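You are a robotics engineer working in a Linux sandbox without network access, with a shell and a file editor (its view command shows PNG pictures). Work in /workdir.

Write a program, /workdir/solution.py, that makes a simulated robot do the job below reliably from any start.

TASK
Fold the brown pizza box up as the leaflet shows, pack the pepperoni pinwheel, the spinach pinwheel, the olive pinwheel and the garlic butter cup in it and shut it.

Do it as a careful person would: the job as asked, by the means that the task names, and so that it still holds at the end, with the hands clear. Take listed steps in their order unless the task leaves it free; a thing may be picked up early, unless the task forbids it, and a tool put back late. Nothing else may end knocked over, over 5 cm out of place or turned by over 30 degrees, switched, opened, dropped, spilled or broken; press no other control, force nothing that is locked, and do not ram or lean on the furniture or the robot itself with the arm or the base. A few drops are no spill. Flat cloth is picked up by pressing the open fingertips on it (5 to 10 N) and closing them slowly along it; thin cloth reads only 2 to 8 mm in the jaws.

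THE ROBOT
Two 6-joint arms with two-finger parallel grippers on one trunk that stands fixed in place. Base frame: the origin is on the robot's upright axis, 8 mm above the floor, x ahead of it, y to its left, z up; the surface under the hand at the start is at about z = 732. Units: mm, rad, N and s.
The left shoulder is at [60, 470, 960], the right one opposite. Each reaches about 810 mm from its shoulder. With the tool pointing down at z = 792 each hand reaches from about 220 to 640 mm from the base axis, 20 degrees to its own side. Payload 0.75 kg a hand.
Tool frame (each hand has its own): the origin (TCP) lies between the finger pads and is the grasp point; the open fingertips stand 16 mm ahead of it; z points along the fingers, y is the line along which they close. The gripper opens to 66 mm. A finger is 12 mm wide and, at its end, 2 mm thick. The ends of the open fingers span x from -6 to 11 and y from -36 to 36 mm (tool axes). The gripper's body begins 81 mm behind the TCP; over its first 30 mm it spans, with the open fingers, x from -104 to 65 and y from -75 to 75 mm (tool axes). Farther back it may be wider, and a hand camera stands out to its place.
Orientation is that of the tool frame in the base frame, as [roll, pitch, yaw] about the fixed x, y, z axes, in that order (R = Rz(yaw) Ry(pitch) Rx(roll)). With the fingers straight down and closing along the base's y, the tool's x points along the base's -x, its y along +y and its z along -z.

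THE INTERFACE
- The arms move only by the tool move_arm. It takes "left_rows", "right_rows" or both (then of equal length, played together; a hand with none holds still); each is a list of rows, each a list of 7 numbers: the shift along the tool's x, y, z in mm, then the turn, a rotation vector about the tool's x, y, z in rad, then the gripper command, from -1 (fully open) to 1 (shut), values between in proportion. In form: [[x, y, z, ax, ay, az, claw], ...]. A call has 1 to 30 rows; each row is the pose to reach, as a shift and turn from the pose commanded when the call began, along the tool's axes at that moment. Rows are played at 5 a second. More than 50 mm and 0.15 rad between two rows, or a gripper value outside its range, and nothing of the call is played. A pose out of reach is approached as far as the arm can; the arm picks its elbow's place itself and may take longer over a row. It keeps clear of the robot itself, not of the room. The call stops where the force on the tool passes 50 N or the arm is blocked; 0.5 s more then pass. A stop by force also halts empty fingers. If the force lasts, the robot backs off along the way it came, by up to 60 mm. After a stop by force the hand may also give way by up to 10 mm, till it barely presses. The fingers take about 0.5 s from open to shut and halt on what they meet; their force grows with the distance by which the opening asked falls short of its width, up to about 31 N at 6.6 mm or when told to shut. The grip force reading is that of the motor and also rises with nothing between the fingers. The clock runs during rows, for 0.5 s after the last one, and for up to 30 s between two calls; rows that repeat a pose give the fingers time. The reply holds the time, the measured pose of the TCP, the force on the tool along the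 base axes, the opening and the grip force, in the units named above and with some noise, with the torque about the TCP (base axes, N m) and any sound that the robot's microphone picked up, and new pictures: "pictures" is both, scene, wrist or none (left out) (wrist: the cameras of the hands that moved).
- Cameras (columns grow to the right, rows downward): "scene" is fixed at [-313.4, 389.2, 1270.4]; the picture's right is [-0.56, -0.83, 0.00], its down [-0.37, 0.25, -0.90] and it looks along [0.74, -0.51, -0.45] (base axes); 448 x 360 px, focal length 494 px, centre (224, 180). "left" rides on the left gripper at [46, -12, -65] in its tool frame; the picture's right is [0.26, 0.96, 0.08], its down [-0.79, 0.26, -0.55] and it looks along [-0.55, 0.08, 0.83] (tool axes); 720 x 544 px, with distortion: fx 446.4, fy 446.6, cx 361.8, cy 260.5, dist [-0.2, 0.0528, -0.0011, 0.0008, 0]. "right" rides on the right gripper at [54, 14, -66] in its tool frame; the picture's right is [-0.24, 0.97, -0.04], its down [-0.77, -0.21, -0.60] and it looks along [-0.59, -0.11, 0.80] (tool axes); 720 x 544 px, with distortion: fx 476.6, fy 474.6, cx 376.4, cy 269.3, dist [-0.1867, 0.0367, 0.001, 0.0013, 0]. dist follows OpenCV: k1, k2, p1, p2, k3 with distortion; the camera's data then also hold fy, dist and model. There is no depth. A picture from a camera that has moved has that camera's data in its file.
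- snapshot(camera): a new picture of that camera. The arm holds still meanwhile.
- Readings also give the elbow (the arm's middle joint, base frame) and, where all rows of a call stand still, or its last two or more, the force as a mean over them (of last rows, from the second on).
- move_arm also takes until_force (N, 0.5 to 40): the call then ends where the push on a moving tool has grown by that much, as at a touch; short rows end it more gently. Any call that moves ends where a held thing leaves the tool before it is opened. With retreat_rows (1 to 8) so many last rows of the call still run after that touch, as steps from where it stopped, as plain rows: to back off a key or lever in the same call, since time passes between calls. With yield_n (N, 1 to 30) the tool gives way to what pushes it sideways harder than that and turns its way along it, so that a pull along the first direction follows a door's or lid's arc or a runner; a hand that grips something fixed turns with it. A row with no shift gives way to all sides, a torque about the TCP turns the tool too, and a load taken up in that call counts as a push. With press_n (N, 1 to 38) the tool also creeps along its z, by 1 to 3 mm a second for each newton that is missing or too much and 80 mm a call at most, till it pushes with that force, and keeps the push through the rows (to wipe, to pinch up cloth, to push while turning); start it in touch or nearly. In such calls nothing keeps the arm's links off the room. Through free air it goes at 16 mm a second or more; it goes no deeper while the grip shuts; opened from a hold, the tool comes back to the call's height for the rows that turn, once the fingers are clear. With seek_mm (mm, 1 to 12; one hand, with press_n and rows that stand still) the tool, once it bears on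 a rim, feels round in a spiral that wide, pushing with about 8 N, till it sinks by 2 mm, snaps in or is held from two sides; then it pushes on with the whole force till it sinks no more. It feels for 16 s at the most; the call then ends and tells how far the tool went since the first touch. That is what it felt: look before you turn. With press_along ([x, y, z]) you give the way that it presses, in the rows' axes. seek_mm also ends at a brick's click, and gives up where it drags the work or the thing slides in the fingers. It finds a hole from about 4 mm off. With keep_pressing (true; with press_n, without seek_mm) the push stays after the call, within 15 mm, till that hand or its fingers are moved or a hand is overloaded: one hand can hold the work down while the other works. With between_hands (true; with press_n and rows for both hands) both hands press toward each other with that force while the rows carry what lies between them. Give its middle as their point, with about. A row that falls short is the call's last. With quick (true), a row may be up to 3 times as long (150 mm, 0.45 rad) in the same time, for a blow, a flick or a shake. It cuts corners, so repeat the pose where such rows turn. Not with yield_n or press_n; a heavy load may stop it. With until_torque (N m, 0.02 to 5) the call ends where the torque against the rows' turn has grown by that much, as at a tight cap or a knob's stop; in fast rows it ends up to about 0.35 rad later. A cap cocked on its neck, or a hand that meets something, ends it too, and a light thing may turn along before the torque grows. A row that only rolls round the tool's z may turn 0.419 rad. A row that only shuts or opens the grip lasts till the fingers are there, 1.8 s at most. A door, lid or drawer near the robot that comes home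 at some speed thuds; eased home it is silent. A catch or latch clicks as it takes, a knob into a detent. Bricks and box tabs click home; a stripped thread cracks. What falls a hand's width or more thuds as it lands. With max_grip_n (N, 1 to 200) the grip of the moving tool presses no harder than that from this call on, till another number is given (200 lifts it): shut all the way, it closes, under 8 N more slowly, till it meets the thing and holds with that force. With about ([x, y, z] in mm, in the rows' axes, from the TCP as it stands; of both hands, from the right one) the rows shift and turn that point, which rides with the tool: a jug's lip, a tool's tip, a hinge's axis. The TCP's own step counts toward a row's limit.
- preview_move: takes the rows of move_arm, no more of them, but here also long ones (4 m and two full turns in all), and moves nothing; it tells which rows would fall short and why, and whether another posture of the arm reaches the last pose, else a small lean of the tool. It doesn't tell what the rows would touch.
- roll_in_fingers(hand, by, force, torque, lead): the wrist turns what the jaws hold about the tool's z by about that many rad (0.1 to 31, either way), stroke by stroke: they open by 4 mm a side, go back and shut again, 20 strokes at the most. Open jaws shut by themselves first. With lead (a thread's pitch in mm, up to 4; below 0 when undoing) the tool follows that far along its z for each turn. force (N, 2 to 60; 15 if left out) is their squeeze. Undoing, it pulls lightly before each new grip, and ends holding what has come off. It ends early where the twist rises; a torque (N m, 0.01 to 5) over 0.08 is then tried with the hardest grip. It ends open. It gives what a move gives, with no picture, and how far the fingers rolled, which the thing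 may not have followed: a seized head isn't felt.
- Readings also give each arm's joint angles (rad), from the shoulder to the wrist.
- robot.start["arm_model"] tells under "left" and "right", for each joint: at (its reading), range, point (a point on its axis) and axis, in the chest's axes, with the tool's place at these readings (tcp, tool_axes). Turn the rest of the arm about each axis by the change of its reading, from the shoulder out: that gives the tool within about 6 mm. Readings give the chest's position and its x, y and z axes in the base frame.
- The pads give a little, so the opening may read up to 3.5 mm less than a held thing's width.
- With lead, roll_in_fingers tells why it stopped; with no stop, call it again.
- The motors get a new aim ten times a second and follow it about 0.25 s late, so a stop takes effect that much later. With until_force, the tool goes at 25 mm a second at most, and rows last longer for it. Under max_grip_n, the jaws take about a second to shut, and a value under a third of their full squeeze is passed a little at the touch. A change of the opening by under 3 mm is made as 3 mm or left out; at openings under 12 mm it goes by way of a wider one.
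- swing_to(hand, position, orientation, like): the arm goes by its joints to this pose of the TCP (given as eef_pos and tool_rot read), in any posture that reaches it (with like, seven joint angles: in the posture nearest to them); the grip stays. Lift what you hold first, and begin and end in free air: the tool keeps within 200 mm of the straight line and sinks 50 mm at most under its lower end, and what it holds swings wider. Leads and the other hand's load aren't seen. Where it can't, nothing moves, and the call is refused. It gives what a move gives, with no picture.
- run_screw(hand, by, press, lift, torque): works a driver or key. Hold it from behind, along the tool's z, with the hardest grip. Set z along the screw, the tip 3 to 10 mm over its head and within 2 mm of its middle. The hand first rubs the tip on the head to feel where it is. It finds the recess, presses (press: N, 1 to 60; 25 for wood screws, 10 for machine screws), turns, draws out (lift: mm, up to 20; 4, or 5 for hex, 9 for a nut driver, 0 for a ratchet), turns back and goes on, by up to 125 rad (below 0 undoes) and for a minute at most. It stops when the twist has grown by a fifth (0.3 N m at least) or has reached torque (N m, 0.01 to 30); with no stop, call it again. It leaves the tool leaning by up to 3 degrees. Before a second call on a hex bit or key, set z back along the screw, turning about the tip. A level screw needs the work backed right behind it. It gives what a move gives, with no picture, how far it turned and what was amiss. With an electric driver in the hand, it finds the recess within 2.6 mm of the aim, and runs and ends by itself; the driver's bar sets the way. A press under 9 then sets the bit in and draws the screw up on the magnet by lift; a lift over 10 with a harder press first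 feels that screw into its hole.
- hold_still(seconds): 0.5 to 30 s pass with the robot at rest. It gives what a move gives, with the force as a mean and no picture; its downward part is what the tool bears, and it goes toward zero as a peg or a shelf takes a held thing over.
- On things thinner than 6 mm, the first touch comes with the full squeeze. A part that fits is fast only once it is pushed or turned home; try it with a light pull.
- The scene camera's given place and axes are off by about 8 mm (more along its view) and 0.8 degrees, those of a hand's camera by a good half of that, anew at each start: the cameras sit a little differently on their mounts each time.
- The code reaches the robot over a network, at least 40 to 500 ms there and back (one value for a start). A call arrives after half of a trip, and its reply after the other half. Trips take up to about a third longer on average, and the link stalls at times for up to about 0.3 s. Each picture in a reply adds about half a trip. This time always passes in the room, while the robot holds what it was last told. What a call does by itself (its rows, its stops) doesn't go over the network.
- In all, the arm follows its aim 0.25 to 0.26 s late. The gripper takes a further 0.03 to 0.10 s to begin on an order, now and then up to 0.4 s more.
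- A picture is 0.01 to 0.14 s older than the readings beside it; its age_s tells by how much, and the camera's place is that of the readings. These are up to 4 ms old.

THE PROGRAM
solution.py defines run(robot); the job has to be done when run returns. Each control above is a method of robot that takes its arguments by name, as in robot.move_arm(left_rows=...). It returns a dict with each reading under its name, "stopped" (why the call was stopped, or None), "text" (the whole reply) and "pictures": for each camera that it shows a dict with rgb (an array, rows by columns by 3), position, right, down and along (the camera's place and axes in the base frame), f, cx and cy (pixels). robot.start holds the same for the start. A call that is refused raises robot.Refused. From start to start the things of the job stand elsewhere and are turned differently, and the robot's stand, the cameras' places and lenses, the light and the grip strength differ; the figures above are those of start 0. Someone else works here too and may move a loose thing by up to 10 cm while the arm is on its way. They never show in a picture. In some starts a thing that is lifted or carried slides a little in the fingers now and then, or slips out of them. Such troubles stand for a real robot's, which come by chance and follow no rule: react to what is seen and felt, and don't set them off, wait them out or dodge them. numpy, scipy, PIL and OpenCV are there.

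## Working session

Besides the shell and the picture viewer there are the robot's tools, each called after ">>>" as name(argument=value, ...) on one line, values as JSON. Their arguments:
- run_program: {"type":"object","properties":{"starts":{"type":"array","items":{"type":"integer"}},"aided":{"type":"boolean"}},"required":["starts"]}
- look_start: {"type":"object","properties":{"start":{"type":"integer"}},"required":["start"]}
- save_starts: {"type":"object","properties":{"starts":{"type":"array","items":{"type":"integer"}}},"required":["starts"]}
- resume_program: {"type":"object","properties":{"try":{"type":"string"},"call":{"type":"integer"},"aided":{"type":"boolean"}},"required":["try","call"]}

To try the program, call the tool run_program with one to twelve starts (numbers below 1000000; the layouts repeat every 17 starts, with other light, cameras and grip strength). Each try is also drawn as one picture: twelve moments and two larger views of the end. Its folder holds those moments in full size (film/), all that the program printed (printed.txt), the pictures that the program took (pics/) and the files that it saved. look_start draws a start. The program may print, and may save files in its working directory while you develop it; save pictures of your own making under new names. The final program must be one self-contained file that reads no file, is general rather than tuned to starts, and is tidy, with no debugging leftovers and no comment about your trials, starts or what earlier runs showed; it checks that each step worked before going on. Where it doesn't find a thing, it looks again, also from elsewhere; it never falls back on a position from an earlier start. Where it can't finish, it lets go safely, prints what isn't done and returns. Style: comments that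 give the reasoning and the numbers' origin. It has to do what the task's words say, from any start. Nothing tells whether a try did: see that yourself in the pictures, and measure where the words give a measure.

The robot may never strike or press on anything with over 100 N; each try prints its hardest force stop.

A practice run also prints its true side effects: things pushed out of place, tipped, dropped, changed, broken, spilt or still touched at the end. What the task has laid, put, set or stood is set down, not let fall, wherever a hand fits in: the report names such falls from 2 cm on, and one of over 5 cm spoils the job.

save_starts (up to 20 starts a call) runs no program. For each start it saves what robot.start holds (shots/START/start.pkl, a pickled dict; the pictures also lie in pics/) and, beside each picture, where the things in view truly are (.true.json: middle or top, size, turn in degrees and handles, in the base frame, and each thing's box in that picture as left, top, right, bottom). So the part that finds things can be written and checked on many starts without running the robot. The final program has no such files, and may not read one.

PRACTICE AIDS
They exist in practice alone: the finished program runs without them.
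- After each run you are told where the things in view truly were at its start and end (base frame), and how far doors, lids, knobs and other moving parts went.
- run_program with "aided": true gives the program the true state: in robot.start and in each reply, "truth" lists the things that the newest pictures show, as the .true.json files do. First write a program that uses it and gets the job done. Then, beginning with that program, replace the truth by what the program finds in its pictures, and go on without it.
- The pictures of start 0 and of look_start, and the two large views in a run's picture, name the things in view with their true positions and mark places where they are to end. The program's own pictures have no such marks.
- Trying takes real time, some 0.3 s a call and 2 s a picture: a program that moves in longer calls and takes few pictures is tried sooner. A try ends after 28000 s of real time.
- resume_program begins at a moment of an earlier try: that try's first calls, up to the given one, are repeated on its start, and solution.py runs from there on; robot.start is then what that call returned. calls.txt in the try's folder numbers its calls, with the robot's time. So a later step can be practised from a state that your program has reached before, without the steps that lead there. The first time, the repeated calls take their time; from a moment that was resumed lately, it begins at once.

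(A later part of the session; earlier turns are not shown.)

```bash
cd /workdir && cat src/60_food.py src/70_job.py src/90_run.py
```

```text
# --------------------------------------------------------------------------- seeing the food

# The pinwheels and the cup are 47 to 56 mm across and 19 to 23 mm high, with a rounded edge.
FOOD_RADIUS, FOOD_TOP = 28, 18


def compass(count):
    angles = np.arange(count) * 360 / count
    return np.column_stack([cos(angles), sin(angles), 0 * angles])


def roundness(view, feet):
    """How much like a warm, patterned, round thing each place on the table looks; NaN where out of sight."""
    outward, tops = compass(12), feet[:, None] + FOOD_TOP * Z
    # On the side toward the camera the outline is the thing's foot, elsewhere its top.
    beyond = tops + 33 * outward
    beyond[..., 2] -= FOOD_TOP * (dot(outward, beyond - view.pose[:3, 3]) < 0)
    crust = np.max([view.at(view.warmth, tops + radius * outward) for radius in (15, 18.5, 22)], 0)
    steps = np.clip((crust - view.at(view.warmth, beyond)) / 0.4, -1, 1)
    pattern = np.clip(view.at(view.busy, tops + 8 * outward) / BUSY, 0, 1)
    seen = np.isfinite(steps + pattern)
    step, pattern = (np.where(seen, values, 0).sum(1) / np.maximum(seen.sum(1), 1) for values in (steps, pattern))
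    return np.where(seen.sum(1) >= 9, step * (0.5 + 0.5 * pattern), np.nan)


def fit_round(view, foot):
    """Fits a circle to the far edge of a piece's top: its foot, its radius, and the share of the edge on it."""
    outward, radii = compass(48), np.arange(11, 39, 0.5)
    radius, share = 0, 0
    for _ in range(2):
        top = foot + FOOD_TOP * Z
        warmth = view.at(view.warmth, top + outward[:, None] * radii[:, None])
        # The spiral has edges too, but beyond the true edge nothing is warm again.
        beyond = np.fmax.accumulate(warmth[:, :4:-1], 1)[:, ::-1]
        offset, height = peak(np.nan_to_num(warmth[:, :-5] - beyond))
        usable = (dot(outward, top + 30 * outward - view.pose[:3, 3]) > -0.3 * norm((top - view.pose[:3, 3])[:2])) & np.isfinite(warmth[:, 20:42]).all(1)
        if usable.sum() < 14:
            return foot, 0, 0
        reach, rays = (radii.mean() + offset / 2)[usable], outward[usable, :2]
        fit = least_squares(lambda x: np.r_[norm(rays * reach[:, None] - x[:2]) - x[2], 0.2 * (x[2] - 24)], [0, 0, 24],
                            loss="cauchy", f_scale=0.8)
        foot, radius = foot + (*fit.x[:2], 0), fit.x[2]
        share = np.mean((np.abs(fit.fun[:-1]) < 1) & (height[usable] > 0.15))
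    return foot, radius, share


def find_food(views, box):
    """The feet of the pieces that the views show, on the table or on the box."""
    feet = np.mgrid[190:720:5, -330:560:5].reshape(2, -1).T
    feet = np.column_stack([feet, np.full(len(feet), box.pose[2, 3] - HALF_CARD)])
    feet[PANELS["floor"].outside_by(apply(inverse(box.pose), feet)) < 0, 2] += 2 * HALF_CARD
    looks = np.array([roundness(view, feet) for view in views])
    scores, found = np.nansum(looks, 0) / np.maximum(np.isfinite(looks).sum(0), 1), []
    for _ in range(16):
        best = scores.argmax()
        if scores[best] < 0.35:
            break
        # The drawings on the leaflet are brown too, but not round.
        fits = [(*fit_round(view, feet[best]), view) for view, look in zip(views, looks[:, best]) if look > 0.3]
        fits = [(foot, view) for foot, radius, share, view in fits if share > 0.65 and 18 < radius < 31]
        if fits:
            # From most nearly above, the piece's height matters least.
            foot = max(fits, key=lambda fit: unit(fit[1].pose[:3, 3] - fit[0])[2])[0]
            if all(norm(foot - other) > 35 for other in found):
                found.append(foot)
        scores[norm(feet - feet[best]) < (40 if fits else 15)] = 0
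    return found


# --------------------------------------------------------------------------- looking and moving about

BENCH_X, BENCH_Z = 186, 858  # the robot keeps its hands out of x < 175, z < 850; the rest is for joint offsets
FULL_GRIP = 200


def clear_of_bench(pose):
    """Whether the hand's rail, its camera and the housing opposite stay off the robot's stand."""
    blocks = (((-33, 33), (-75, 75), (-110, -81)), ((40, 65), (-26, 26), (-85, -58)),
              ((-104, -55), (-24, 24), (-135, -93)))
    corners = apply(pose, [(x, y, z) for xs, ys, zs in blocks for x in xs for y in ys for z in zs])
    return not np.any((corners[:, 0] < BENCH_X) & (corners[:, 2] < BENCH_Z))


def leaning(toward, degrees, camera_side):
    """Tool axes with the fingers down and the hand's body leaning toward a level direction."""
    return pointing(-sin(degrees) * unit(toward) - cos(degrees) * Z, camera_side)


class Station:
    """The robot at the table: it knows where the box is, and how to get the hands there."""

    def __init__(self, robot):
        self.rig = Rig(robot)
        self.left, self.right = self.arms = [self.rig.arms[name] for name in HANDS]
        self.cameras = {arm: HandCamera(self.rig, arm) for arm in self.arms}
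        self.play = self.rig.play
        self.box = Box(shift((380, -150, 742)))  # the middle of where it is searched for
        self.surveys = []

    @property
    def table(self):
        return self.box.pose[2, 3] - HALF_CARD

    def other(self, arm):
        return self.left if arm is self.right else self.right

    def lifted(self, pose, height):
        """The pose, raised if need be till the fingertips are so high over the table."""
        return shift(max(0, self.table + height - apply(pose, TIP)[2]) * Z) @ pose

    def away(self, arm, pose=None):
        """A way up from the work and to a pose in free air; without one, to the arm's own side."""
        way = Way(arm).stay(2 if arm.push.any() else 1, push=0 * Z)
        corners = np.vstack([apply(self.box.panel(name), panel.corners) for name, panel in PANELS.items()])
        near = corners[norm((corners - way.end[:3, 3]) * LEVEL) < 180, 2]
        raised = self.lifted(way.end, max(110, near.max(initial=0) + 40 - self.table))
        way.line(shift(10 * unit((arm.points[0] - raised[:3, 3]) * LEVEL)) @ raised, 150)
        return way.swing(frame(pointing(-Z, -Y), (350, arm.side * 330, 930)) if pose is None else pose, OPEN)

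    def over(self, arm, pose, opening=OPEN, height=75):
        """A way that lifts the hand over the walls and brings it above a pose.

        The arm follows a quarter of a second late, so it pauses at each corner.
        """
        way = Way(arm).stay(2 if arm.push.any() else 1, push=0 * Z)
        if norm(way.end[:3, 3] - pose[:3, 3]) < 20:
            height = 15
        above = self.lifted(pose, height)
        way.line(self.lifted(way.end, height)).stay(1)
        if np.abs(arm.solve(above)[0] - arm.aim).max() < 1:
            return way.line(above, 150, opening).stay(1)
        return way.line(self.lifted(way.end, height + 30)).swing(shift(30 * Z) @ above, opening).stay(1).line(above)

    def let_go(self):
        """After trouble: opens both hands, draws them back along their fingers and takes them away."""
        for _ in range(3):
            with suppress(Failed):
                self.rig.anchor()
                self.play(*(Way(arm).stay(3, max(arm.opening, min(arm.gap + 20, OPEN))) for arm in self.arms),
                          max_grip_n=FULL_GRIP)
                for arm in self.arms:
                    back = arm.pose() @ shift(-60 * Z)
                    if arm.reaches(back) and clear_of_bench(back):
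                        self.play(Way(arm).line(back, 50))
                self.play(*(self.away(arm) for arm in self.arms))
                return

    def view_from(self, arm, *vantage):
        """A list of one view from a vantage, or of none if the arm cannot get there."""
        pose = self.cameras[arm].vantage(*vantage)
        if not arm.reaches(pose):
            return []
        self.play(self.away(arm, pose).stay(1))
        return [self.cameras[arm].look()]

    def survey_blank(self, height):
        """Looks at the flat blank with the wrists turned every way, and calibrates on all such views so far."""
        views = []
        for arm in (self.right, self.left):
            self.play(self.away(self.other(arm), frame(pointing(-Z, -X), (330, -arm.side * 450, 960))))
            along = np.clip(apply(inverse(self.box.pose), arm.points[0])[1] / 5, -20, 100)
            for roll, short, higher in ((-145, 120, 90), (-75, 40, 0), (0, -60, 60), (0, 200, 0), (75, 40, 0), (145, 200, 0)):
                views += self.view_from(arm, apply(self.box.pose, (0, along, 0)), roll, short, height + higher)
        self.surveys.append((Box(self.box.pose), views))
        calibrate(list(self.cameras.values()), self.surveys)
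        self.box = Box(self.surveys[-1][0].pose)
        return all(borne_out([view for view in views if view.camera.arm is arm], self.box, points=300)
                   for arm in self.arms)

    def find_blank(self):
        pictures = self.rig.robot.start["pictures"]
        views = [View(pictures["scene"])] + [self.cameras[arm].view(pictures[arm.name]) for arm in self.arms]
        self.rig.anchor()
        for _ in range(3):
            self.box = search(views, self.box, (160, 300), 32)
            if self.survey_blank(350):
                return
            views = self.surveys.pop()[1]
        raise Failed("no flat box is seen with its lid toward the right hand")

    def look(self, arms, creases=None, reach=14, views=()):
        """Brings the box up to date from where these hands are or, if that is not conclusive, from above.

        `creases` gives the range of each crease whose angle is not known.
        """
        held = any(arm.push.any() for arm in self.arms)
        views = [*views, *(self.cameras[arm].look() for arm in arms)]
        box = fit_box(views, self.box, creases or {}, 3 if held else reach)
        if box is None:
            self.look_from_above(creases)
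        else:
            self.box = box

    def look_from_above(self, creases=None):
        free = [arm for arm in self.arms if not arm.push.any()]
        views, box = [], None
        for roll in (0, 70, -70):
            for arm in free:
                views += self.view_from(arm, apply(self.box.pose, (0, 90 * arm.side - 60, 0)), roll)
            box = fit_box(views, self.box, creases or {}, 130 if len(free) == 2 else 14)
            if box is not None:
                break
        self.play(*(self.away(arm) for arm in free))
        if box is None:
            raise Failed("the box cannot be made out")
        self.box = box


# --------------------------------------------------------------------------- the job

class Job(Packer):
    def begin(self):
        self.find_blank()
        self.outward = max(0, self.box.pose[0, 3] - 412)

    def centre_blank(self):
        self.move_box(*FIRST_PLACE)
        if not self.survey_blank(310):
            self.surveys.pop()
            raise Failed("the views of the blank do not agree")
        self.play(*(self.away(arm) for arm in self.arms))

    def steps(self):
        """What is to be done, in the leaflet's order: its name, how, and the creases that it moves."""
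        def ears(end):
            return [f"far {end} ear", f"near {end} ear"]

        return [
            ("finding the box", self.begin, []),
            ("putting the food aside", self.clear_table, []),
            ("bringing the blank between the hands", self.centre_blank, []),
            ("raising the far side", lambda: self.raise_side("far side"), ["far side"]),
            ("raising the near side", lambda: self.raise_side("near side"), ["near side"]),
            ("folding in the front ears", lambda: self.fold_ears("front"), ears("front")),
            ("folding in the back ears", lambda: self.fold_ears("back"), ears("back")),
            ("raising the front wall", self.raise_front, ["front"]),
            ("rolling the inner wall over", self.roll_over, ["front", "top", "inner"]),
            ("folding up the back wall", self.crease_back, ["back"]),
            ("folding in the far wing", lambda: self.fold_wing("far wing"), ["far wing"]),
            ("folding in the near wing", lambda: self.fold_wing("near wing"), ["near wing"]),
            ("folding in the flap", self.fold_flap, ["flap"]),
            ("raising the lid", self.open_lid, ["back"]),
            ("packing the food", self.pack, []),
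            ("shutting the lid", self.shut, ["back", "lid"]),
        ]

    def attempt(self, action, creases):
        for _ in range(2):
            try:
                return action()
            except Failed:
                self.let_go()
                self.look_from_above({name: (0, 120) for name in creases})
        return action()


def run(robot):
    job = Job(robot)
    steps = job.steps()
    for index, (_, action, creases) in enumerate(steps):
        try:
            job.attempt(action, creases)
        except Failed as trouble:
            job.let_go()
            print(f"Stopped: {trouble}. Not done: {', '.join(name for name, _, _ in steps[index:])}.")
            return
    print("The box is folded, packed and shut.")
```

```bash
cd /workdir && cat src/75_fold.py
```

```text
# --------------------------------------------------------------------------- folding

SET = 0.6  # a crease held for 8 s keeps this share of its angle; under about 13 degrees it keeps none
LIFTED = 9  # from this angle on, a fingertip fits under a panel's edge


class Folder(Station):
    """Slides, holds and folds the box."""

    outward = 0

    def hold(self, arm, x, y, lean=32, force=18, brace=0 * X):
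        """Presses the box on the table with both fingertips, which keep it from turning."""
        behind = Y * arm.side
        spot = tip_at((x, y, HALF_CARD + 5 * sin(lean)), leaning(behind, lean, -behind))
        self.play(self.over(arm, self.box.pose @ spot))
        self.look(self.arms)
        pose = self.box.pose @ spot
        way = self.over(arm, pose).line(shift(12 * Z) @ pose).line(pose, 30).stay(2, push=-force * Z)
        self.play(way.stay(1, push=self.box.pose[:3, :3] @ brace - force * Z))

    def end_contact(self, arm, clearance=0):
        """The tool pose, in the box's frame, with a fingertip on the table against this arm's end of the box."""
        name, edge, wall, lean = ("front", INNER_EDGE, FRONT, 30) if arm is self.left else ("flap", FLAP_EDGE, FLAP, 7)
        y = abs(edge) if self.box.angles[name] < 45 else abs(wall) + HALF_CARD
        return tip_at((15, arm.side * (y + clearance), -1), leaning(arm.side * Y, lean, -X), arm.side * OPEN / 2)

    def slide(self, arms, move, spin):
        begin = self.box.pose
        beside = {arm: begin @ self.end_contact(arm, 10) for arm in arms}
        self.play(*(self.over(arm, beside[arm]).line(shift(12 * Z) @ beside[arm]).line(beside[arm], 30)
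                    .stay(2, push=-6 * Z) for arm in arms))
        rows = int((norm(move) + 6 * abs(spin)) / 8) + 2
        path = [frame(turn(Z, spin * part) @ begin[:3, :3], begin[:3, 3] + move * part)
                for part in np.linspace(0, 1, rows)]
        ways = []
        for arm in arms:
            contact = self.end_contact(arm)
            drag = 4 * unit(((path[-1] - begin) @ contact)[:3, 3])
            way = Way(arm).through([begin @ self.end_contact(arm, gap) for gap in (7, 4, 2, 0)])
            grip = -5 * arm.side * begin[:3, 1] - 5 * Z
            ways.append(way.stay(3, push=grip).stay(1, push=grip + drag).through([pose @ contact for pose in path]))
        self.play(*ways)
        self.box.pose = path[-1]
        self.play(*(Way(arm).line(path[-1] @ self.end_contact(arm, 10), 30, push=-2 * Z).by(80 * Z, push=0 * Z)
                    for arm in arms))

    def move_box(self, x, y, yaw):
        """Slides the box to a place between the fingertips of both hands."""
        for _ in range(10):
            begin = self.box.pose
            move, spin = vec(x, y, begin[2, 3]) - begin[:3, 3], yaw - np.degrees(rotvec(begin[:3, :3])[2])
            if abs(move[0]) < 10 and abs(move[1]) < 15 and abs(spin) < 3:
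                return
            arms = self.arms
            if not self.left.reaches(shift(-15 * Y) @ begin @ self.end_contact(self.left)):
                arms, move, spin = [self.right], 70 * begin[:3, 1], 0
            self.play(*(self.over(arm, begin @ self.end_contact(arm, 10)) for arm in arms))
            self.look(arms)
            if norm(self.box.pose[:3, 3] - begin[:3, 3]) < 8:
                self.slide(arms, move, spin)
                self.look(arms, reach=32)
        raise Failed("the box does not slide to where both hands reach it")

    def crease(self, name, along):
        """A frame on a crease: x points out along the unfolded panel, z to where it folds."""
        panel = PANELS[name]
        out = np.cross(Z, panel.axis)
        axes = np.column_stack([out, np.cross(Z, out), Z])
        return self.box.panel(panel.parent) @ frame(axes, panel.point + np.abs(panel.axis) * along)

    def scoop(self, name, along, camera_side, lean=12):
        """A function that gives the pose with the outer fingertip at (out, up) from a crease."""
        crease = self.crease(name, along)
        axes = leaning(crease[:3, 0], lean, self.box.pose[:3, :3] @ camera_side)
        side = OPEN / 2 * np.sign(axes[:, 1] @ crease[:3, 0])
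        return lambda out, up: tip_at(apply(crease, (out, 0, up)), axes, side)

    def prise_up(self, arm, name, length, along, camera_side, to, force):
        """Lifts the edge of a panel that lies flat on the table, `length` from its crease."""
        self.play(self.over(arm, self.scoop(name, along, camera_side)(length, 0)))
        self.look([arm])
        crease, aside = self.crease(name, along), self.box.pose[:3, :3] @ camera_side
        axes, outward = crease[:3, :3], crease[:3, 0]

        def at(angle, lean, tilt, yaw, off=0 * X):
            slopes = np.tan(np.radians((lean, tilt, yaw)))
            tool = pointing(slopes[1] * aside - slopes[0] * outward - Z, aside - slopes[2] * outward)
            edge = apply(crease, turn(-Y, angle) @ (length, 0, -HALF_CARD) + off)
            return tip_at(edge - 5 * tool[:, 0], tool, OPEN / 2 * np.sign(tool[:, 1] @ outward))

        corner, stepped, under = (10, 0, 14), (10, 15, 14), (16, 15, -5)
        way = self.over(arm, at(0, *corner, 7 * X)).line(at(0, *corner, (7, 0, 14)))
        self.play(way.line(at(0, *corner, 7 * X), 30).stay(2, push=-8 * Z))
        way = Way(arm).line(at(0, *corner), 15).stay(5, push=axes @ (-force, 0, -8))
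        way.line(at(0, *corner, Z), 1, push=-force * outward)
        self.play(way.line(at(0, *corner, 3.7 * Z), 5, push=axes @ (-force, 0, 1)))
        self.play(Way(arm).line(at(0, *stepped, 4 * Z), 15).stay(2).line(at(0, *under, 4.5 * Z), 15))
        way = Way(arm).stay(2, push=axes @ (-8, 0, 1))
        for angle in np.linspace(np.degrees(7 / length), to, 8):
            way.line(at(angle, *under), 6 + angle / 3, push=axes @ turn(-Y, angle) @ (-8, 0, 3))
        self.play(way)

    def touching(self, name, angle, pose, hull):
        """Moves a pose along a panel's normal till a finger just touches its outer face."""
        panel = self.box.folded({name: angle}).panel(name)
        local = apply(inverse(panel) @ pose, hull)
        pose = shift(-(local[PANELS[name].outside_by(local) < 0, 2].max() + HALF_CARD) * panel[:3, 2]) @ pose
        return pose @ shift(-max(0, self.table + 3 - apply(pose, hull)[:, 2].min()) * Z)

    def bend(self, arm, name, at, radius, to, force, most, opening=OPEN, dwell=8):
        """Pushes a panel round its crease, keeps it there till the crease has set, and lets it back."""
        axes, begin = self.crease(name, 0)[:3, :3], self.box.angles[name]
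        hull = finger_hull(np.sign(at(radius, 0)[:3, 1] @ axes @ (1, 0, -1)), opening, 1)

        def pose(angle):
            return self.touching(name, angle, at(radius * cos(angle), radius * sin(angle)), hull)

        def off(angle):
            return shift(12 * unit(axes @ turn(-Y, angle) @ -Z * LEVEL)) @ pose(angle)

        way = self.over(arm, off(begin), opening, 70).line(off(begin)).stay(1)
        for angle in np.linspace(begin, to, int(abs(to - begin) / 8) + 2):
            way.line(pose(angle), 50, push=axes @ turn(-Y, angle) @ (-2 * force * max(0, 1 - angle / 60), 0, force))
        self.play(way, max_grip_n=FULL_GRIP)
        normal, until = axes @ turn(-Y, to) @ Z, self.rig.reply["clock"] + dwell
        while self.rig.reply["clock"] < until:
            short = (apply(pose(to), TIP) - apply(arm.pose(), TIP)) @ normal
            force = np.clip(force + 0.8 * short, 0, most)
            self.play(Way(arm).stay(2, push=force * normal))
        way, rest = Way(arm), max(begin, SET * to)
        for angle in np.linspace(to, rest - 8, 5)[1:]:
            way.line(pose(angle), 60, push=0 * Z)
        self.play(way.line(off(rest - 8)).line(self.lifted(way.end, 75)))
        self.box.angles[name] = rest

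    def raise_panel(self, arm, name, length, alongs, camera_side, to, most, wanted):
        force = 13
        for _ in range(7):
            if self.box.angles[name] >= wanted:
                return
            outward, views = self.crease(name, 0)[:3, 0], []
            if self.box.angles[name] < LIFTED:
                self.box.angles[name] = 0
                self.prise_up(arm, name, length, alongs[0], camera_side, 43, force)
                self.rig.wait(3)
                self.play(Way(arm).by(26 * outward, 30, push=0 * Z))
                force = min(force + 1.5, 17)
            else:
                self.bend(arm, name, self.scoop(name, alongs[1], camera_side), length - 11, to, 4, most, dwell=13)
                views.append(self.cameras[arm].look())
                self.play(Way(arm).by(30 * Z - 45 * outward + 25 * arm.side * Y).stay(1))
                to, wanted = to + 3, wanted - 2
            self.look([arm], {name: (0, 120)}, views=views)
        raise Failed(f"the {name} does not stand up")

    def raise_side(self, name):
        side, x, place = (1, -25, FIRST_PLACE) if name == "far side" else (-1, 15, (414 + self.outward, 20, -9))
        self.move_box(*place)
        self.hold(self.right, x, -12, brace=6 * side * X)
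        self.raise_panel(self.left, name, SIDE_EDGE - SIDE, (45, 82), -Y, 147, 24, 83)

    def fold_ear(self, arm, name):
        behind, opening = self.box.pose[:3, 1] * arm.side, 32

        def at(out, up):
            crease = self.crease(name, np.sign(PANELS[name].corners[0, 0]) * (SIDE + 14))
            outside = unit(crease[:3, :3] @ (up, 0, -out))
            axes = leaning((outside + 0.5 * behind) * LEVEL, 14, -behind)
            return tip_at(apply(crease, (out, 0, up)), axes, -opening / 2 * np.sign(axes[:, 1] @ crease[:3, 2]))

        for to in (140, 143, 146):
            self.bend(arm, name, at, 45, to, 1, 2, opening)
            self.look([arm], {name: (-15, 120)})
            if self.box.angles[name] > 72:
                return
        raise Failed(f"the {name} does not stay folded")

    def fold_ears(self, end):
        arm = self.left if end == "front" else self.right
        self.move_box(*TRAY_PLACE)
        self.play(self.away(arm))
        self.hold(self.other(arm), 0, -30 if end == "front" else 20, force=12)
        for name in (f"far {end} ear", f"near {end} ear"):
            if self.box.angles[name] < 72:
                self.fold_ear(arm, name)

    def raise_front(self):
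        arm = self.left
        self.move_box(*TRAY_PLACE)
        self.play(self.away(arm))
        self.hold(self.right, 0, -19)
        self.prise_up(arm, "front", INNER_EDGE - FRONT, 0, -X, 20, 10)
        at, inward = self.scoop("front", 0, -X, 38), -self.box.pose[:3, 1]
        way = Way(arm).line(at(98 * cos(32), 98 * sin(32)), 30, push=inward).stay(2).line(at(32, 24), 40).stay(2)
        self.play(way.line(at(18, 36), 40, push=3 * inward).line(at(HALF_CARD, 40), 40, push=5 * inward))
        self.rig.wait(8)
        self.play(Way(arm).line(at(60, 60), 70, push=0 * Z).line(at(140, 80)))
        self.look([arm], {"front": (0, 90)})
        if self.box.angles["front"] < 35:
            raise Failed("the front wall does not stay up")

    def right_sides(self):
        for name in ("far side", "near side"):
            at = self.scoop(name, 74, -Y, 0)
            self.play(self.over(self.left, at(20, 60), height=110))
            self.bend(self.left, name, at, 38, 94, 2, 3, dwell=1)

    def roll_over(self):
        self.right_sides()
        arm, crease = self.left, self.crease("front", 0)
        inward = -crease[:3, 0]

        def at(out, up, opening=46, lean=15):
            axes = leaning(-inward, lean, -self.box.pose[:3, 0])
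            return tip_at(apply(crease, (out, 0, up)), axes, opening / 2 * np.sign(axes[:, 1] @ inward))

        way = self.over(arm, at(100, 70), 46, 115).line(at(100, 70)).stay(1)
        for angle in (50, 60, 70, 80, 90):
            way.line(at(88 * cos(angle), 88 * sin(angle)), 50)
        self.play(way, max_grip_n=FULL_GRIP)
        way = Way(arm)
        for angle in (60, 40, 20, 0, -20, -40):
            out, up = -7 - 36 * cos(angle) + HALF_CARD * sin(angle), 51 + 36 * sin(angle) + HALF_CARD * cos(angle)
            lean = np.interp(angle, (-50, 0), (0, 15))
            opening = (2 - out) / cos(lean) if angle < 0 else 46
            way.line(at(out, up, opening, lean), 25, opening, -3 * cos(angle) * Z)
        self.play(way)
        self.play(Way(self.right).stay(2, push=0 * Z).by(65 * Z - 20 * Y).by(-50 * Y))
        self.rig.heard = ""
        self.play(Way(arm).line(at(-27, 3, 30, -7), 20, 30, -5 * Z).stay(10))
        self.play(Way(arm).stay(1, push=0 * Z).line(at(-3.5, 6, 0, -5), 15, 0).stay(5))
        for _ in range(3):
            way = Way(arm).stay(1, opening=16, push=0 * Z).line(at(-11.5, 20, 16, 0), 30).stay(1)
            self.play(way.stay(1, opening=0).stay(2), max_grip_n=FULL_GRIP)
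            self.play(Way(arm).stay(3).by(-14 * Z, 8, push=-8 * Z).stay(3), max_grip_n=9)
            if "click" in self.rig.heard:
                break
        self.play(Way(arm).stay(2, push=0 * Z).stay(2, opening=40).by(80 * Z), max_grip_n=FULL_GRIP)
        self.box.angles.update({name: 90 for name in PANELS if name.endswith(("side", "front ear", "front", "top", "inner"))})
        pose = self.box.pose @ tip_at((0, FRONT - 5, 53), pointing(-Z, -Y))
        self.play(self.over(arm, pose, 40).line(pose, 30).stay(3, push=-16 * Z).stay(8))
        self.play(Way(arm).stay(3, push=0 * Z).by(40 * Z))
        self.look_from_above()
        if "click" not in self.rig.heard:
            raise Failed("the tabs do not click into their slots")

    def raise_back(self, dwell):
        """Lifts the lid by its far end till the back wall stands, and lets it back half way."""
        arm, flat = self.right, self.box.angles["flap"] < 45
        length = BACK - FLAP_EDGE if flat else BACK - FLAP + HALF_CARD
        self.hold(self.left, 0, 0, brace=-6 * Y)
        self.prise_up(arm, "back", length, 0, -X, np.degrees((16 if flat else 28) / length), 9)
        at = self.scoop("back", 0, -X, 38)
        way = Way(arm).line(at((length - 6) * cos(13), (length - 6) * sin(13)), 30, push=0 * Z).stay(2)
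        for angle in range(18, 99, 8):
            way.line(at(208 * cos(angle), 208 * sin(angle)), 70 if angle > 18 else 40)
        self.play(way.line(at(-45, 200), 50))
        self.rig.wait(dwell)
        self.box.angles.update(back=85, lid=22)
        self.look([arm], {"back": (0, 93)})
        if self.box.angles["back"] < 70:
            raise Failed("the back wall does not come up")
        way = Way(arm)
        for angle in (85, 70, 55):
            way.line(at(208 * cos(angle), 208 * sin(angle)))
        self.play(way)
        return at

    def crease_back(self):
        arm = self.right
        self.move_box(*LID_PLACE)
        self.raise_back(1)
        way = Way(arm)
        for angle in np.linspace(55, 0, 8):
            lean = angle / 4 - 4
            at = self.scoop("back", 0, -X, lean)
            way.line(at(225 * cos(angle) + OPEN * cos(lean), 225 * sin(angle) - OPEN * sin(lean) + 2), 70)
        self.play(way.stay(2, push=-4 * Z))
        self.rig.wait(15)
        self.box.angles.update(back=0, lid=0)
        self.play(Way(arm).stay(2, push=0 * Z).by(80 * Z))

    def fold_wing(self, name):
        side, x, place = (1, -25, LID_PLACE) if name == "far wing" else (-1, 15, (400 + self.outward, 175, 0))
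        self.move_box(*place)
        self.hold(self.left, x, -192, lean=26, brace=6 * side * X)
        self.raise_panel(self.right, name, WING_EDGE - WING, (-262, -298), Y, 150, 14, 85)

    def fold_flap(self):
        self.move_box(400 + self.outward, 175, 0)
        self.play(self.away(self.right))
        self.hold(self.left, 10, -184, lean=28, brace=-6 * Y)
        self.raise_panel(self.right, "flap", FLAP - FLAP_EDGE, (0, -50), -X, 160, 14, 90)

    def open_lid(self):
        self.move_box(*PACK_PLACE)
        at = self.raise_back(8)
        self.play(Way(self.right).line(at(212 * cos(40), 212 * sin(40))).line(at(300 * cos(36), 300 * sin(36))))
        self.box.angles.update(back=36, lid=9)
        self.play(self.away(self.left))
        self.look_from_above({"back": (12, 60)})

    def shut(self):
        arm, crease = self.right, self.crease("back", 0)
        back, lid = self.box.angles["back"], self.box.angles["lid"]

        def guide(y, up):
            return self.box.pose @ tip_at((0, FRONT + y + 5, up), leaning(Y, 32, -Y))

        def at(back, lid, along):
            point = apply(self.box.folded({"back": back, "lid": lid}).panel("lid"), (0, LID - along, -HALF_CARD - 1))
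            return tip_at(point, leaning(crease[:3, 0], np.interp(back + lid, (95, 130), (50, 28)), -X))

        self.play(self.over(self.left, guide(8, 40)).line(guide(8, 40), 40).line(guide(2, 40), 30))
        behind = shift(25 * crease[:3, 0] + 10 * Z) @ at(back - 6, lid, 215)
        self.play(self.away(arm, shift(20 * crease[:3, 0] + 50 * Z) @ behind).line(behind, opening=0).stay(2),
                  max_grip_n=FULL_GRIP)
        way, nearest = Way(arm).line(at(back - 6, lid, 190)), np.interp(lid, (15, 40), (60, 10))
        for part in np.linspace(0, 1, 8):
            angles = back + (90 - back) * part, lid + 16 * part
            way.line(at(*angles, np.interp(sum(angles), (45, 70, 82, 102), (165, 150, 130, nearest))), 40)
        for angle in np.linspace(lid + 16, 70, 4)[1:]:
            way.line(at(90, angle, angle + 30), 40)
        self.box.angles.update(back=90, lid=70)
        self.play(way.stay(2).line(at(90, 77, 100), 20))
        self.play(Way(self.left).line(guide(8, 42)).line(guide(8, 63)).stay(1).line(guide(-16, 63), 20))
        self.play(Way(arm).line(at(90, 82, 100), 20))
        self.play(Way(self.left).line(guide(12, 63)).line(guide(10, 40)).line(guide(2, 40), 30))
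        self.box.angles.update({name: 90 for name in PANELS if not name.endswith(("floor", "tab"))})
        self.play(Way(arm).line(at(90, 90, 102), 20).stay(3, push=3 * Y - 5 * Z).stay(5).stay(3, push=3 * Y - 10 * Z))
        self.rig.wait(15)
        self.play(self.away(self.left))
        self.play(Way(arm).stay(3, push=0 * Z).by(30 * Z, 10))
        self.rig.wait(10)
        self.look_from_above({"lid": (30, 96)})
        if min(self.box.angles["back"], self.box.angles["lid"]) < 84:
            raise Failed("the lid does not stay shut")


FIRST_PLACE, TRAY_PLACE, LID_PLACE, PACK_PLACE = (375, 105, 0), (392, 0, 0), (370, 140, 0), (394, 70, 0)
```

```bash
cd /workdir && cat src/80_pack.py dev/dev.py dev/dbg.py mk mock pr
```

```text
# --------------------------------------------------------------------------- carrying the food

PIECES = 4
GENTLE_GRIP = 2
GRIP_HEIGHT = 14


class Packer(Folder):
    """Finds the food, takes it out of the way and packs it."""

    food = ()

    def search_food(self, enough, views=()):
        """Looks over the table from one place after another till what is found is enough."""
        views = list(views)
        for arm, x, y, roll in [(self.left, x, y, roll) for roll in (0, 70) for y in (120, 330) for x in (320, 540)] \
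                + [(self.right, x, -120, 0) for x in (320, 540)]:
            found = find_food(views, self.box) if views else []
            if enough(found):
                return found
            self.play(self.away(self.other(arm)))
            views += self.view_from(arm, vec(x, y, self.table), roll)
        found = find_food(views, self.box)
        if not enough(found):
            raise Failed("not all the food is to be seen")
        return found

    def find_piece(self, arm, index):
        """Brings one piece's place up to date: from where the hand is, else from higher up, else from all round."""
        foot, others = self.food[index], self.others(index)

        def unclaimed(found):
            return [seen for seen in found if all(norm(seen - other) > 30 for other in others)]

        views = [self.cameras[arm].look()]
        found = find_food(views, self.box)
        if not any(norm(seen - foot) < 25 for seen in found):
            found = self.search_food(unclaimed, views + self.view_from(arm, foot, 0, 120, 400))
        self.food[index] = min(unclaimed(found), key=lambda seen: norm(seen - foot))

    def others(self, index):
        return self.food[:index] + self.food[index + 1:]

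    def room(self, pose, index):
        """How far the open fingers keep from the other pieces and from the walls, up to what is ample."""
        points = apply(pose, np.vstack([finger_hull(side, OPEN) for side in (1, -1)]))
        low = points[points[:, 2] < self.table + 30]
        gaps = [norm((low - other) * LEVEL).min() - FOOD_RADIUS for other in self.others(index)]
        for name in ("far side", "near side", "front", "inner", "far back ear", "near back ear"):
            if self.box.angles[name] > 45:
                local = apply(inverse(self.box.panel(name)), points)
                heights = local[PANELS[name].outside_by(local) < 3, 2]
                if len(heights):
                    gaps.append(max(heights.min(), -heights.max()) - HALF_CARD)
        return min(gaps + [5])

    def grasps(self, arm, index):
        """Tool poses that take a piece by its sides: those with room first, and of these the most upright."""
        point, found = self.food[index] + GRIP_HEIGHT * Z, []
        inward = unit((arm.points[0] - point) * LEVEL)
        for lean in (0, 8, -8, 16, -16, 24, 30):
            for yaw in (0, 25, -25, 50, -50, 75, -75):
                back = turn(Z, yaw) @ inward
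                axes = leaning(back, lean, back)
                pose = frame(axes, point - axes @ vec(3, 0, 6))
                if clear_of_bench(pose) and all(arm.reaches(shift(up * Z - 12 * inward) @ pose) for up in (0, 60)):
                    found.append(pose)
        return sorted(found, key=lambda pose: -self.room(pose, index))

    def route(self, grasp, place):
        """The poses from a grasp to its place: just over the other food, and higher only at the walls."""
        low, high = 32 * Z, 64 * Z
        move, spin = place[:3, 3] - grasp[:3, 3], rotvec(place[:3, :3] @ grasp[:3, :3].T)
        if self.box.angles["front"] > 45:
            for part in np.linspace(0, 1, 50):
                pose = frame(rot(spin * part) @ grasp[:3, :3], grasp[:3, 3] + move * part)
                if PANELS["floor"].outside_by(apply(inverse(self.box.pose), pose[:3, 3])) < 65:
                    return [shift(low) @ grasp, shift(low) @ pose, shift(high) @ pose, shift(high) @ place, place]
        return [shift(low) @ grasp, shift(low) @ place, place]

    def plan_carry(self, arm, index, targets):
        """A grasp, the route from it and the first free target that it can be taken to; or None."""
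        source, grasps = self.food[index], self.grasps(arm, index)
        for target in targets:
            if any(norm(target - other) < 2 * FOOD_RADIUS for other in self.others(index)):
                continue
            before, after = (np.degrees(np.arctan2(*(p - arm.points[0])[1::-1])) for p in (source, target))
            for grasp in grasps:
                places = [shift(target - source - Z) @ hinge(source, Z, after - before + extra) @ grasp
                          for extra in (0, 15, -15, 30, -30, 45, -45, 60, -60)]
                for place in sorted(filter(clear_of_bench, places), key=lambda pose: -self.room(pose, index)):
                    with suppress(Failed):
                        route, way = self.route(grasp, place), Way(arm).swing(grasp)
                        first = len(way.steps)
                        for pose in route:
                            way.line(pose, 300)
                        if min(step[4] for step in way.steps[first:]) > 0.2:  # a straight wrist would spin round
                            return grasp, route, target
        return None

    def carry(self, arm, grasp, route):
        """Takes a piece along a route and sets it down. If it slips out, the hand ends above that spot."""
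        self.play(Way(arm).line(shift(60 * Z) @ grasp, 30).line(shift(25 * Z) @ grasp, 60).line(grasp, 40))
        with suppress_stop(self.rig):
            self.play(Way(arm).stay(1, opening=0).stay(4), max_grip_n=GENTLE_GRIP)
        width, route, stops = arm.gap, list(route), 0
        while route and arm.gap > max(35, width - 8):
            level = abs(route[0][2, 3] - Way(arm).end[2, 3]) < 15
            try:
                self.play(Way(arm).line(route[0], 150 if level else 45))
                route.pop(0)
            except Failed:
                stops += 1
                self.rig.anchor()
                self.rig.wait(2)
                if stops > 3:
                    raise
        way = Way(arm).stay(1, opening=OPEN).stay(2)
        self.play(way.line(self.lifted(way.end, 70)))

    def bring(self, index, targets):
        """Takes a piece to one of these places; what only the right hand reaches is first put between the hands."""
        between = [vec(x, y, self.table) for y in (20, 70, 120, 250) for x in (370, 450)]
        between = [p for p in between if apply(inverse(self.box.pose), p)[1] > FRONT + 70
                   and all(norm(p - other) > 76 for other in self.others(index))]
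        for _ in range(10):
            source = self.food[index]
            if any(norm((source - target) * LEVEL) < 10 for target in targets):
                return
            arm, plan = self.left, self.plan_carry(self.left, index, targets)
            if plan is None:
                arm, plan = self.right, self.plan_carry(self.right, index, between)
            if plan is None:
                raise Failed("a piece lies where neither hand can take it")
            grasp, route, target = plan
            self.play(self.away(self.other(arm)))
            self.play(self.over(arm, grasp, height=65))
            self.find_piece(arm, index)
            moved = self.food[index] - source
            if norm(moved) < 8 and norm((Way(arm).end - grasp)[:2, 3]) < 5:
                self.carry(arm, shift(moved) @ grasp, [shift(moved) @ route[0]] + route[1:])
                self.food[index] = apply(Way(arm).end, TIP) * LEVEL + target[2] * Z
                self.find_piece(arm, index)
        raise Failed("a piece does not stay in the hand")

    def clear_table(self):
        self.food = self.search_food(lambda found: len(found) >= PIECES, () if self.food else self.surveys[0][1])[:PIECES]
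        self.food.sort(key=lambda foot: -foot[1])
        for index in range(PIECES):
            self.bring(index, [vec(x, y, self.table) for y in (395, 478) for x in (570, 490, 410)])
        self.play(*(self.away(arm) for arm in self.arms), max_grip_n=FULL_GRIP)

    def pack(self):
        self.food.sort(key=lambda foot: foot[1])
        for index in range(PIECES):
            self.bring(index, apply(self.box.pose, [(x, y, HALF_CARD) for y in (-41, 29) for x in (35, -35)]))
        self.look_from_above()


@contextmanager
def suppress_stop(rig):
    try:
        yield
    except Failed:
        rig.anchor()


import os,sys,traceback,base64,inspect,time
KEYS='begin clear centre fside nside fears bears front roll back fwing nwing flap open pack shut'.split()
def who(k=2,n=2): return '<'.join(f'{f.function}:{f.lineno}' for f in inspect.stack(0)[k:k+n])
_fit_box,_find_food=fit_box,find_food
def dump(views,**k):
    s=J; pickle.dump(dict(views=[(v.pic,v.pose,v.blind>0,v.camera.arm.name) for v in views],tpose=s.spy.tb and s.E@s.spy.tb.pose,tang=s.spy.tb and s.spy.tb.angles,seen=s.spy.tb and s.spy.tb.seen,T=s.spy.T,E=s.E,**k),open(f'w{s.spy.n+BASE:04d}_{k["tag"]}.pkl','wb'))
def fit_box(views,box,creases,reach):
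    b=_fit_box(views,box,creases,reach); s=J; t=s.spy.tb
    dump(views,tag='box',pose0=box.pose,ang0=box.angles,creases=creases,reach=reach)
    if b is None: s.spy.say(f'L FAIL {who(3)}'); return b
    sup=np.concatenate([Outline(v,b).support() for v in views]); o=f'L {who(3,1)} n{len(sup)} {sup.mean():.2f}'
    if t:
        d=inverse(s.E@t.pose)@b.pose; o+=f' e{np.r_[d[:2,3],np.degrees(rotvec(d[:3,:3])[2])]}'
        o+=''.join(f' {AB.get(k,k)}:{a:.0f}/{t.angles[k]:.0f}' for k,a in b.angles.items() if k in creases or k in t.seen and abs(a-t.angles[k])>4)
        print(f'[{s.spy.n+BASE}]',o)
    else: print(f'[{s.spy.n+BASE}]',o,b.pose[:2,3].round(),''.join(f' {AB.get(k,k)}:{b.angles[k]:.0f}' for k in creases))
    return b
def find_food(views,box):
    F=_find_food(views,box); s=J; dump(views[-3:],tag='food',pose0=box.pose,ang0=box.angles)
    T={k[:3]:apply(s.E,t['centre']) for k,t in s.spy.T.items() if 'pinw' in k or 'cup' in k}
    print(f'[{s.spy.n+BASE}] FOOD {len(views)}v',*[f'{f[:2].round()}'+(lambda k:f'{k}{(f-T[k])[:2]}' if k else '')(min(T,key=lambda k:norm(T[k]-f),default=None)) for f in F]); return F
_view=HandCamera.view
def view(self,pic): v=_view(self,pic); v.pic=pic; return v
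HandCamera.view=view
class Dev(Job):
    """Logging and checkpoints."""
    def __init__(s,robot):
        global J; J=s
        s.spy=robot if type(robot).__name__=='MR' else Spy(robot)
        if not all(h in s.spy.start['pictures'] for h in HANDS):
            s.spy.start=dict(s.spy.start,pictures={h:s.spy.snapshot(camera=h)['pictures'][h] for h in HANDS})
        super().__init__(s.spy); s.E=np.eye(4); s.play=s.lplay
    def lplay(s,*ways,**k):
        try: s.rig.play(*ways,**k)
        finally:
            F=inverse(s.box.pose)
            s.spy.say(f'P {who(2,1)} '+' '.join(f"{a.name[0]}{apply(F@a.pose(),TIP).round()} d{apply(F@a.pose(),TIP)-apply(F@a.pose(a.aim),TIP)} F{np.array(s.rig.reply[a.name+'_force']).round()} g{a.gap:.0f}/{s.rig.reply[a.name+'_grasp_force']:.1f}" for a in (w.arm for w in ways)))
    def survey_blank(s,h):
        ok=super().survey_blank(h)
        if s.spy.tb: s.E=s.box.pose@inverse(s.spy.tb.pose)
        print('SURVEY',ok,s.box.pose[:3,3],s.spy.tb and (s.box.pose-s.spy.tb.pose)[:3,3],*[a.offsets*1000 for a in s.arms]); return ok
    def let_go(s):
        e=sys.exc_info(); print('TROUBLE',s.spy.n+BASE,e[1],[(f.name,f.lineno) for f in traceback.extract_tb(e[2])][:5])
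        if NORETRY: raise RuntimeError
        super().let_go()
    def state(s): return dict(cal={a.name:(a.offsets,inverse(c.reported_mount)@c.mount,a.command,a.aim,a.heading,a.trim,a.push,a.opening) for a,c in s.cameras.items()},box=(s.box.pose,s.box.angles),other={k:getattr(s,k) for k in ('E','food','outward')})
    def restore(s,st):
        for a,c in s.cameras.items(): a.offsets,m,a.command,a.aim,a.heading,a.trim,a.push,a.opening=st['cal'][a.name]; c.mount=c.reported_mount@m
        s.box=Box(st['box'][0]).folded(st['box'][1]); s.__dict__.update(st['other'])
def run(robot):
    try:
        j=Dev(robot); S=dict(zip(KEYS,j.steps()))
        if STATE: j.restore(pickle.loads(base64.b64decode(STATE)))
        for st in STEPS:
            print('STEP',st,'call',j.spy.n+BASE)
            if st in S: j.attempt(*S[st][1:])
            else: globals()[st](j)
            j.spy.snapshot(camera='scene'); j.rig.wait(.5); j.spy.say('DONE '+st)
            pickle.dump((j.spy.n+BASE,j.state()),open(f'after_{st}.pkl','wb'))
        j.spy.say('END')
    except Exception: print('CRASH',traceback.format_exc()[-1500:])
    print(' '*3500)
import pickle, zlib
np.set_printoptions(precision=1, suppress=True, linewidth=200)
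TN={'left side':'far side','right side':'near side','left front ear':'far front ear','right front ear':'near front ear','left back ear':'far back ear','right back ear':'near back ear','front wall':'front','wall top':'top','inner wall':'inner','back wall':'back','lid':'lid','left lid wing':'far wing','right lid wing':'near wing','lid flap':'flap'}
AB={'far side':'fS','near side':'nS','far front ear':'fFE','near front ear':'nFE','far back ear':'fBE','near back ear':'nBE','far wing':'fW','near wing':'nW'}
def true_box(truth, prev=None):
    T={t['name']:t for t in truth}; ang=dict(prev.angles) if prev else dict.fromkeys(PANELS,0.)
    for a,b in TN.items():
        if 'brown pizza box '+a in T: ang[b]=T['brown pizza box '+a]['now']
    if 'brown pizza box' in T:
        b=T['brown pizza box']; pose=frame(turn(Z,b['yaw']-180),b['centre']); tilt=b['tilt']
    else: pose=prev.pose if prev else np.eye(4); tilt=-1
    if tilt==0:
        b0=Box(np.eye(4),ang); P=[np.zeros(3)]; Q=[b['centre']]
        for a,n in TN.items():
            t=T.get('brown pizza box '+a)
            if t and PANELS[n].parent=='floor': P.append(PANELS[n].point); Q.append(t['pivot'])
            elif t and n in('top','inner','lid','flap') and abs(ang['front' if n in('top','inner') else 'back'])<1: P.append(apply(b0.panel(n),PANELS[n].point)); Q.append(t['pivot'])
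        r=least_squares(lambda x:np.r_[(apply(pose@nudge(np.r_[x[:3],0,0,x[3]]),P)-Q).ravel(),x[3]*.06],np.zeros(4)).x; pose=pose@nudge(np.r_[r[:3],0,0,r[3]])
    B=Box(pose,ang); B.tilt=tilt; B.seen=[b for a,b in TN.items() if 'brown pizza box '+a in T]
    return B
class Spy:
    """Wraps the robot: logs every reply, keeps the truth."""
    def __init__(s, robot):
        s.r=robot; s.start=robot.start; s.Refused=robot.Refused; s.n=0; s.log=[]; s.tb=None; s.T={}; s.last=robot.start; s.note('start',{},robot.start); s.n=0
    def note(s,name,kw,o):
        s.n+=1
        if o.get('truth'): s.tb=true_box(o['truth'],s.tb); s.truth=o['truth']; s.T.update({t['name']:t for t in s.truth})
        if 'clock' in o: s.last=o
        odd=[l for l in o['text'].split('\n') if not l.startswith(('left_','right_','chest','clock','left joints','right joints','taken','pictures','stops so far'))]
        if odd: print('   #',s.n+BASE,odd)
    def __getattr__(s,name):
        def f(**kw):
            o=getattr(s.r,name)(**kw); s.note(name,kw,o); return o
        return f
    def say(s,tag=''):
        b=s.tb
        if b is None: print(f'[{s.n+BASE} {s.last["clock"]:.0f}s] {tag}'); return
        print(f'[{s.n+BASE} {s.last["clock"]:.0f}s] {tag} |',*b.pose[:3,3].round().astype(int),'yaw %.0f'%np.degrees(rotvec(b.pose[:3,:3])[2]),f'tilt {b.tilt}' if b.tilt else '',' '.join(f'{AB.get(k,k)}{"=" if k in b.seen else "?"}{v:.0f}' for k,v in b.angles.items() if abs(v)>.7))
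#!/usr/bin/env python3
"""./mk step,from-to,... [run_prefix after_step] [-n] : builds the dev solution.py (optionally for resume_program); -n = no retries"""
import sys,glob,pickle,base64,ast,os,re
os.chdir('/workdir'); nr='-n' in sys.argv; A=[a for a in sys.argv if a!='-n']
src=''.join(open(f).read() for f in sorted(glob.glob('src/*.py'))+['dev/dbg.py','dev/dev.py','dev/exp.py'])
K=re.search(r"KEYS='(.*?)'",src)[1].split(); steps=[]
for a in A[1].split(','): steps+=K if a=='all' else K[K.index(a.split('-')[0]):K.index(a.split('-')[1])+1] if '-' in a else [a]
base,state=0,None
if len(A)>2:
    d=glob.glob(f'runs/{A[2]}*')[0]; base,st=pickle.load(open(f'{d}/after_{A[3]}.pkl','rb')); state=base64.b64encode(pickle.dumps(st)); print('resume',d,base)
src+=f"\nBASE={base}\nSTATE={state!r}\nSTEPS={steps}\nNORETRY={nr}\n"
ast.parse(src); open('solution.py','w').write(src)
#!/usr/bin/env python3
"""Runs the built solution.py's STEPS on a kinematic mock; prints reach failures and least clearances per play()."""
import sys,pickle,inspect
exec(open('/workdir/solution.py').read())
from scipy.spatial import cKDTree
class MR:
    mock=1; n=0; Refused=KeyError; start=pickle.load(open('/workdir/shots/7/start.pkl','rb'))
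    def say(s,t): pass
    def hold_still(s,**k): return s.start
    def snapshot(s,**k): return s.start
def cloud(gap):
    B=(((-33,33),(-75,75),(-110,-81)),((42,65),(-25,25),(-82,-58)),((-104,-55),(-22,22),(-135,-93)),((-30,30),(-25,25),(-230,-110)))
    P=[(x,y,z) for b in B for x in np.linspace(*b[0],6) for y in np.linspace(*b[1],11) for z in np.linspace(*b[2],7)]
    F=[(x,s*(gap/2+y),16.2-k) for s in(1,-1) for k in np.linspace(0,95,20) for x in np.linspace(max(-30,-2-.34*k-.5*max(0,k-40)),min(22,8+.22*k),4) for y in (min(5,.09*k),min(24,2+.38*k))]
    return np.array(P),np.array(F)
class M(Dev):
    def let_go(s): raise
    def survey_blank(s,h): return Job.survey_blank(s,h)
    def find_piece(s,*a): pass
    def search_food(s,*a): return [vec(x,y,s.table) for x,y in FOOD]
    def prise_up(s,arm,name,*a): super().prise_up(arm,name,*a); s.box.angles[name]=48 if name=='front' else 5 if name=='back' else 20
    def mplay(s,*ways,**k):
        n=max(len(w.steps) for w in ways); m=dict(hands=999,bench=999,table=999,box=999,leaf=999,elbow=9,wrist=9,roll=0); touch=set()
        for i in range(n):
            for w in ways: st=w.steps[min(i,len(w.steps)-1)]; a=w.arm; a.q=a.aim=st[:6]; a.opening=st[6]; a.gap=max(st[6],50*(inspect.stack(0)[1].function=='carry')); a.push=st[7:]
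            C=[]
            for a in (s.left,s.right):
                P,F=(apply(a.pose(),c) for c in cloud(a.gap)); J=a._chain(a.q)[1]; fore=np.vstack([np.linspace(J[2],J[4],12)+d*22 for d in np.r_[np.eye(3),-np.eye(3)]]); P=np.vstack([P,fore]); A=np.vstack([P,F]); C.append(A)
                m['bench']=min(m['bench'],np.maximum(A[:,0]-175,A[:,2]-850).min()); m['table']=min(m['table'],P[:,2].min()-s.table)
                m['leaf']=min(m['leaf'],np.maximum((515+2*s.outward+.72*(A[:,2]-s.table)-A[:,0])*.8,A[:,1]-0).min())
                if any(w.arm is a for w in ways): m['elbow']=min(m['elbow'],a.q[2]); m['wrist']=min(m['wrist'],a.q[4]); m['roll']=max(m['roll'],abs(a.q[5]),abs(a.q[3]))
                for nm,pn in PANELS.items():
                    l=apply(inverse(s.box.panel(nm)),F)
                    if nm!='floor' and np.hypot(np.maximum(pn.outside_by(l),0),l[:,2]).min()<6: touch.add(a.name[0]+':'+AB.get(nm,nm))
                    l=apply(inverse(s.box.panel(nm)),P); m['box']=min(m['box'],np.hypot(np.maximum(pn.outside_by(l),0),l[:,2]).min())
            m['hands']=min(m['hands'],cKDTree(C[0]).query(C[1])[0].min())
        lim=dict(hands=28,bench=10,table=25,box=12,leaf=5,elbow=.42,wrist=.25); bad={k:round(float(v),2) for k,v in m.items() if (v>2.85 if k=='roll' else v<lim[k])}
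        s.rows+=n+4; s.rig.reply=dict(s.rig.reply,clock=s.rig.reply['clock']+99); s.rig.heard+='click'
        if bad or touch and '-t' in sys.argv: print('  ',*[f'{f.function}:{f.lineno}' for f in inspect.stack(0)[1:3]],bad or '',*sorted(touch))
fit_box=lambda v,b,*a:b; calibrate=lambda *a:0; borne_out=lambda *a,**k:True; HandCamera.look=lambda s:type('V',(),dict(camera=s))
FOOD=[(299,-93),(568,-145),(553,-27),(377,-7)]
j=M(MR()); j.play=j.rig.play=j.mplay; j.rig.wait=lambda *a,**k:0; j.rows=0; S=dict(zip(KEYS,j.steps())); j.surveys=[(0,[])]
if STATE:
    j.restore(pickle.loads(base64.b64decode(STATE)))
    for a in j.cameras: a.q=a.aim; a.gap=a.opening
else:
    j.box=Box(frame(turn(Z,1),(431,-347,735))); j.outward=float(sys.argv[1]) if sys.argv[1:2] and sys.argv[1][0]!='-' else 0
for st in STEPS:
    if st=='begin': continue
    print(st)
    try: S[st][1]() if st in S else globals()[st](j)
    except Failed as e: print('  FAILED',e,[(f.name,f.lineno) for f in traceback.extract_tb(sys.exc_info()[2])[1:-1]]); break
print('seconds',j.rows/5)
#!/bin/bash
# print the newest run's output
cd /workdir; n=$(ls runs | tail -1 | cut -d_ -f1); for d in runs/${n}_*; do echo "== $d"; sed 's/  */ /g; s/\[ /[/g' $d/printed.txt | grep -v -E '^( *$|CAL|POSE|left_|right_|chest)' | grep -E "${1:-.}" | cut -c1-${2:-400}; done; date
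```

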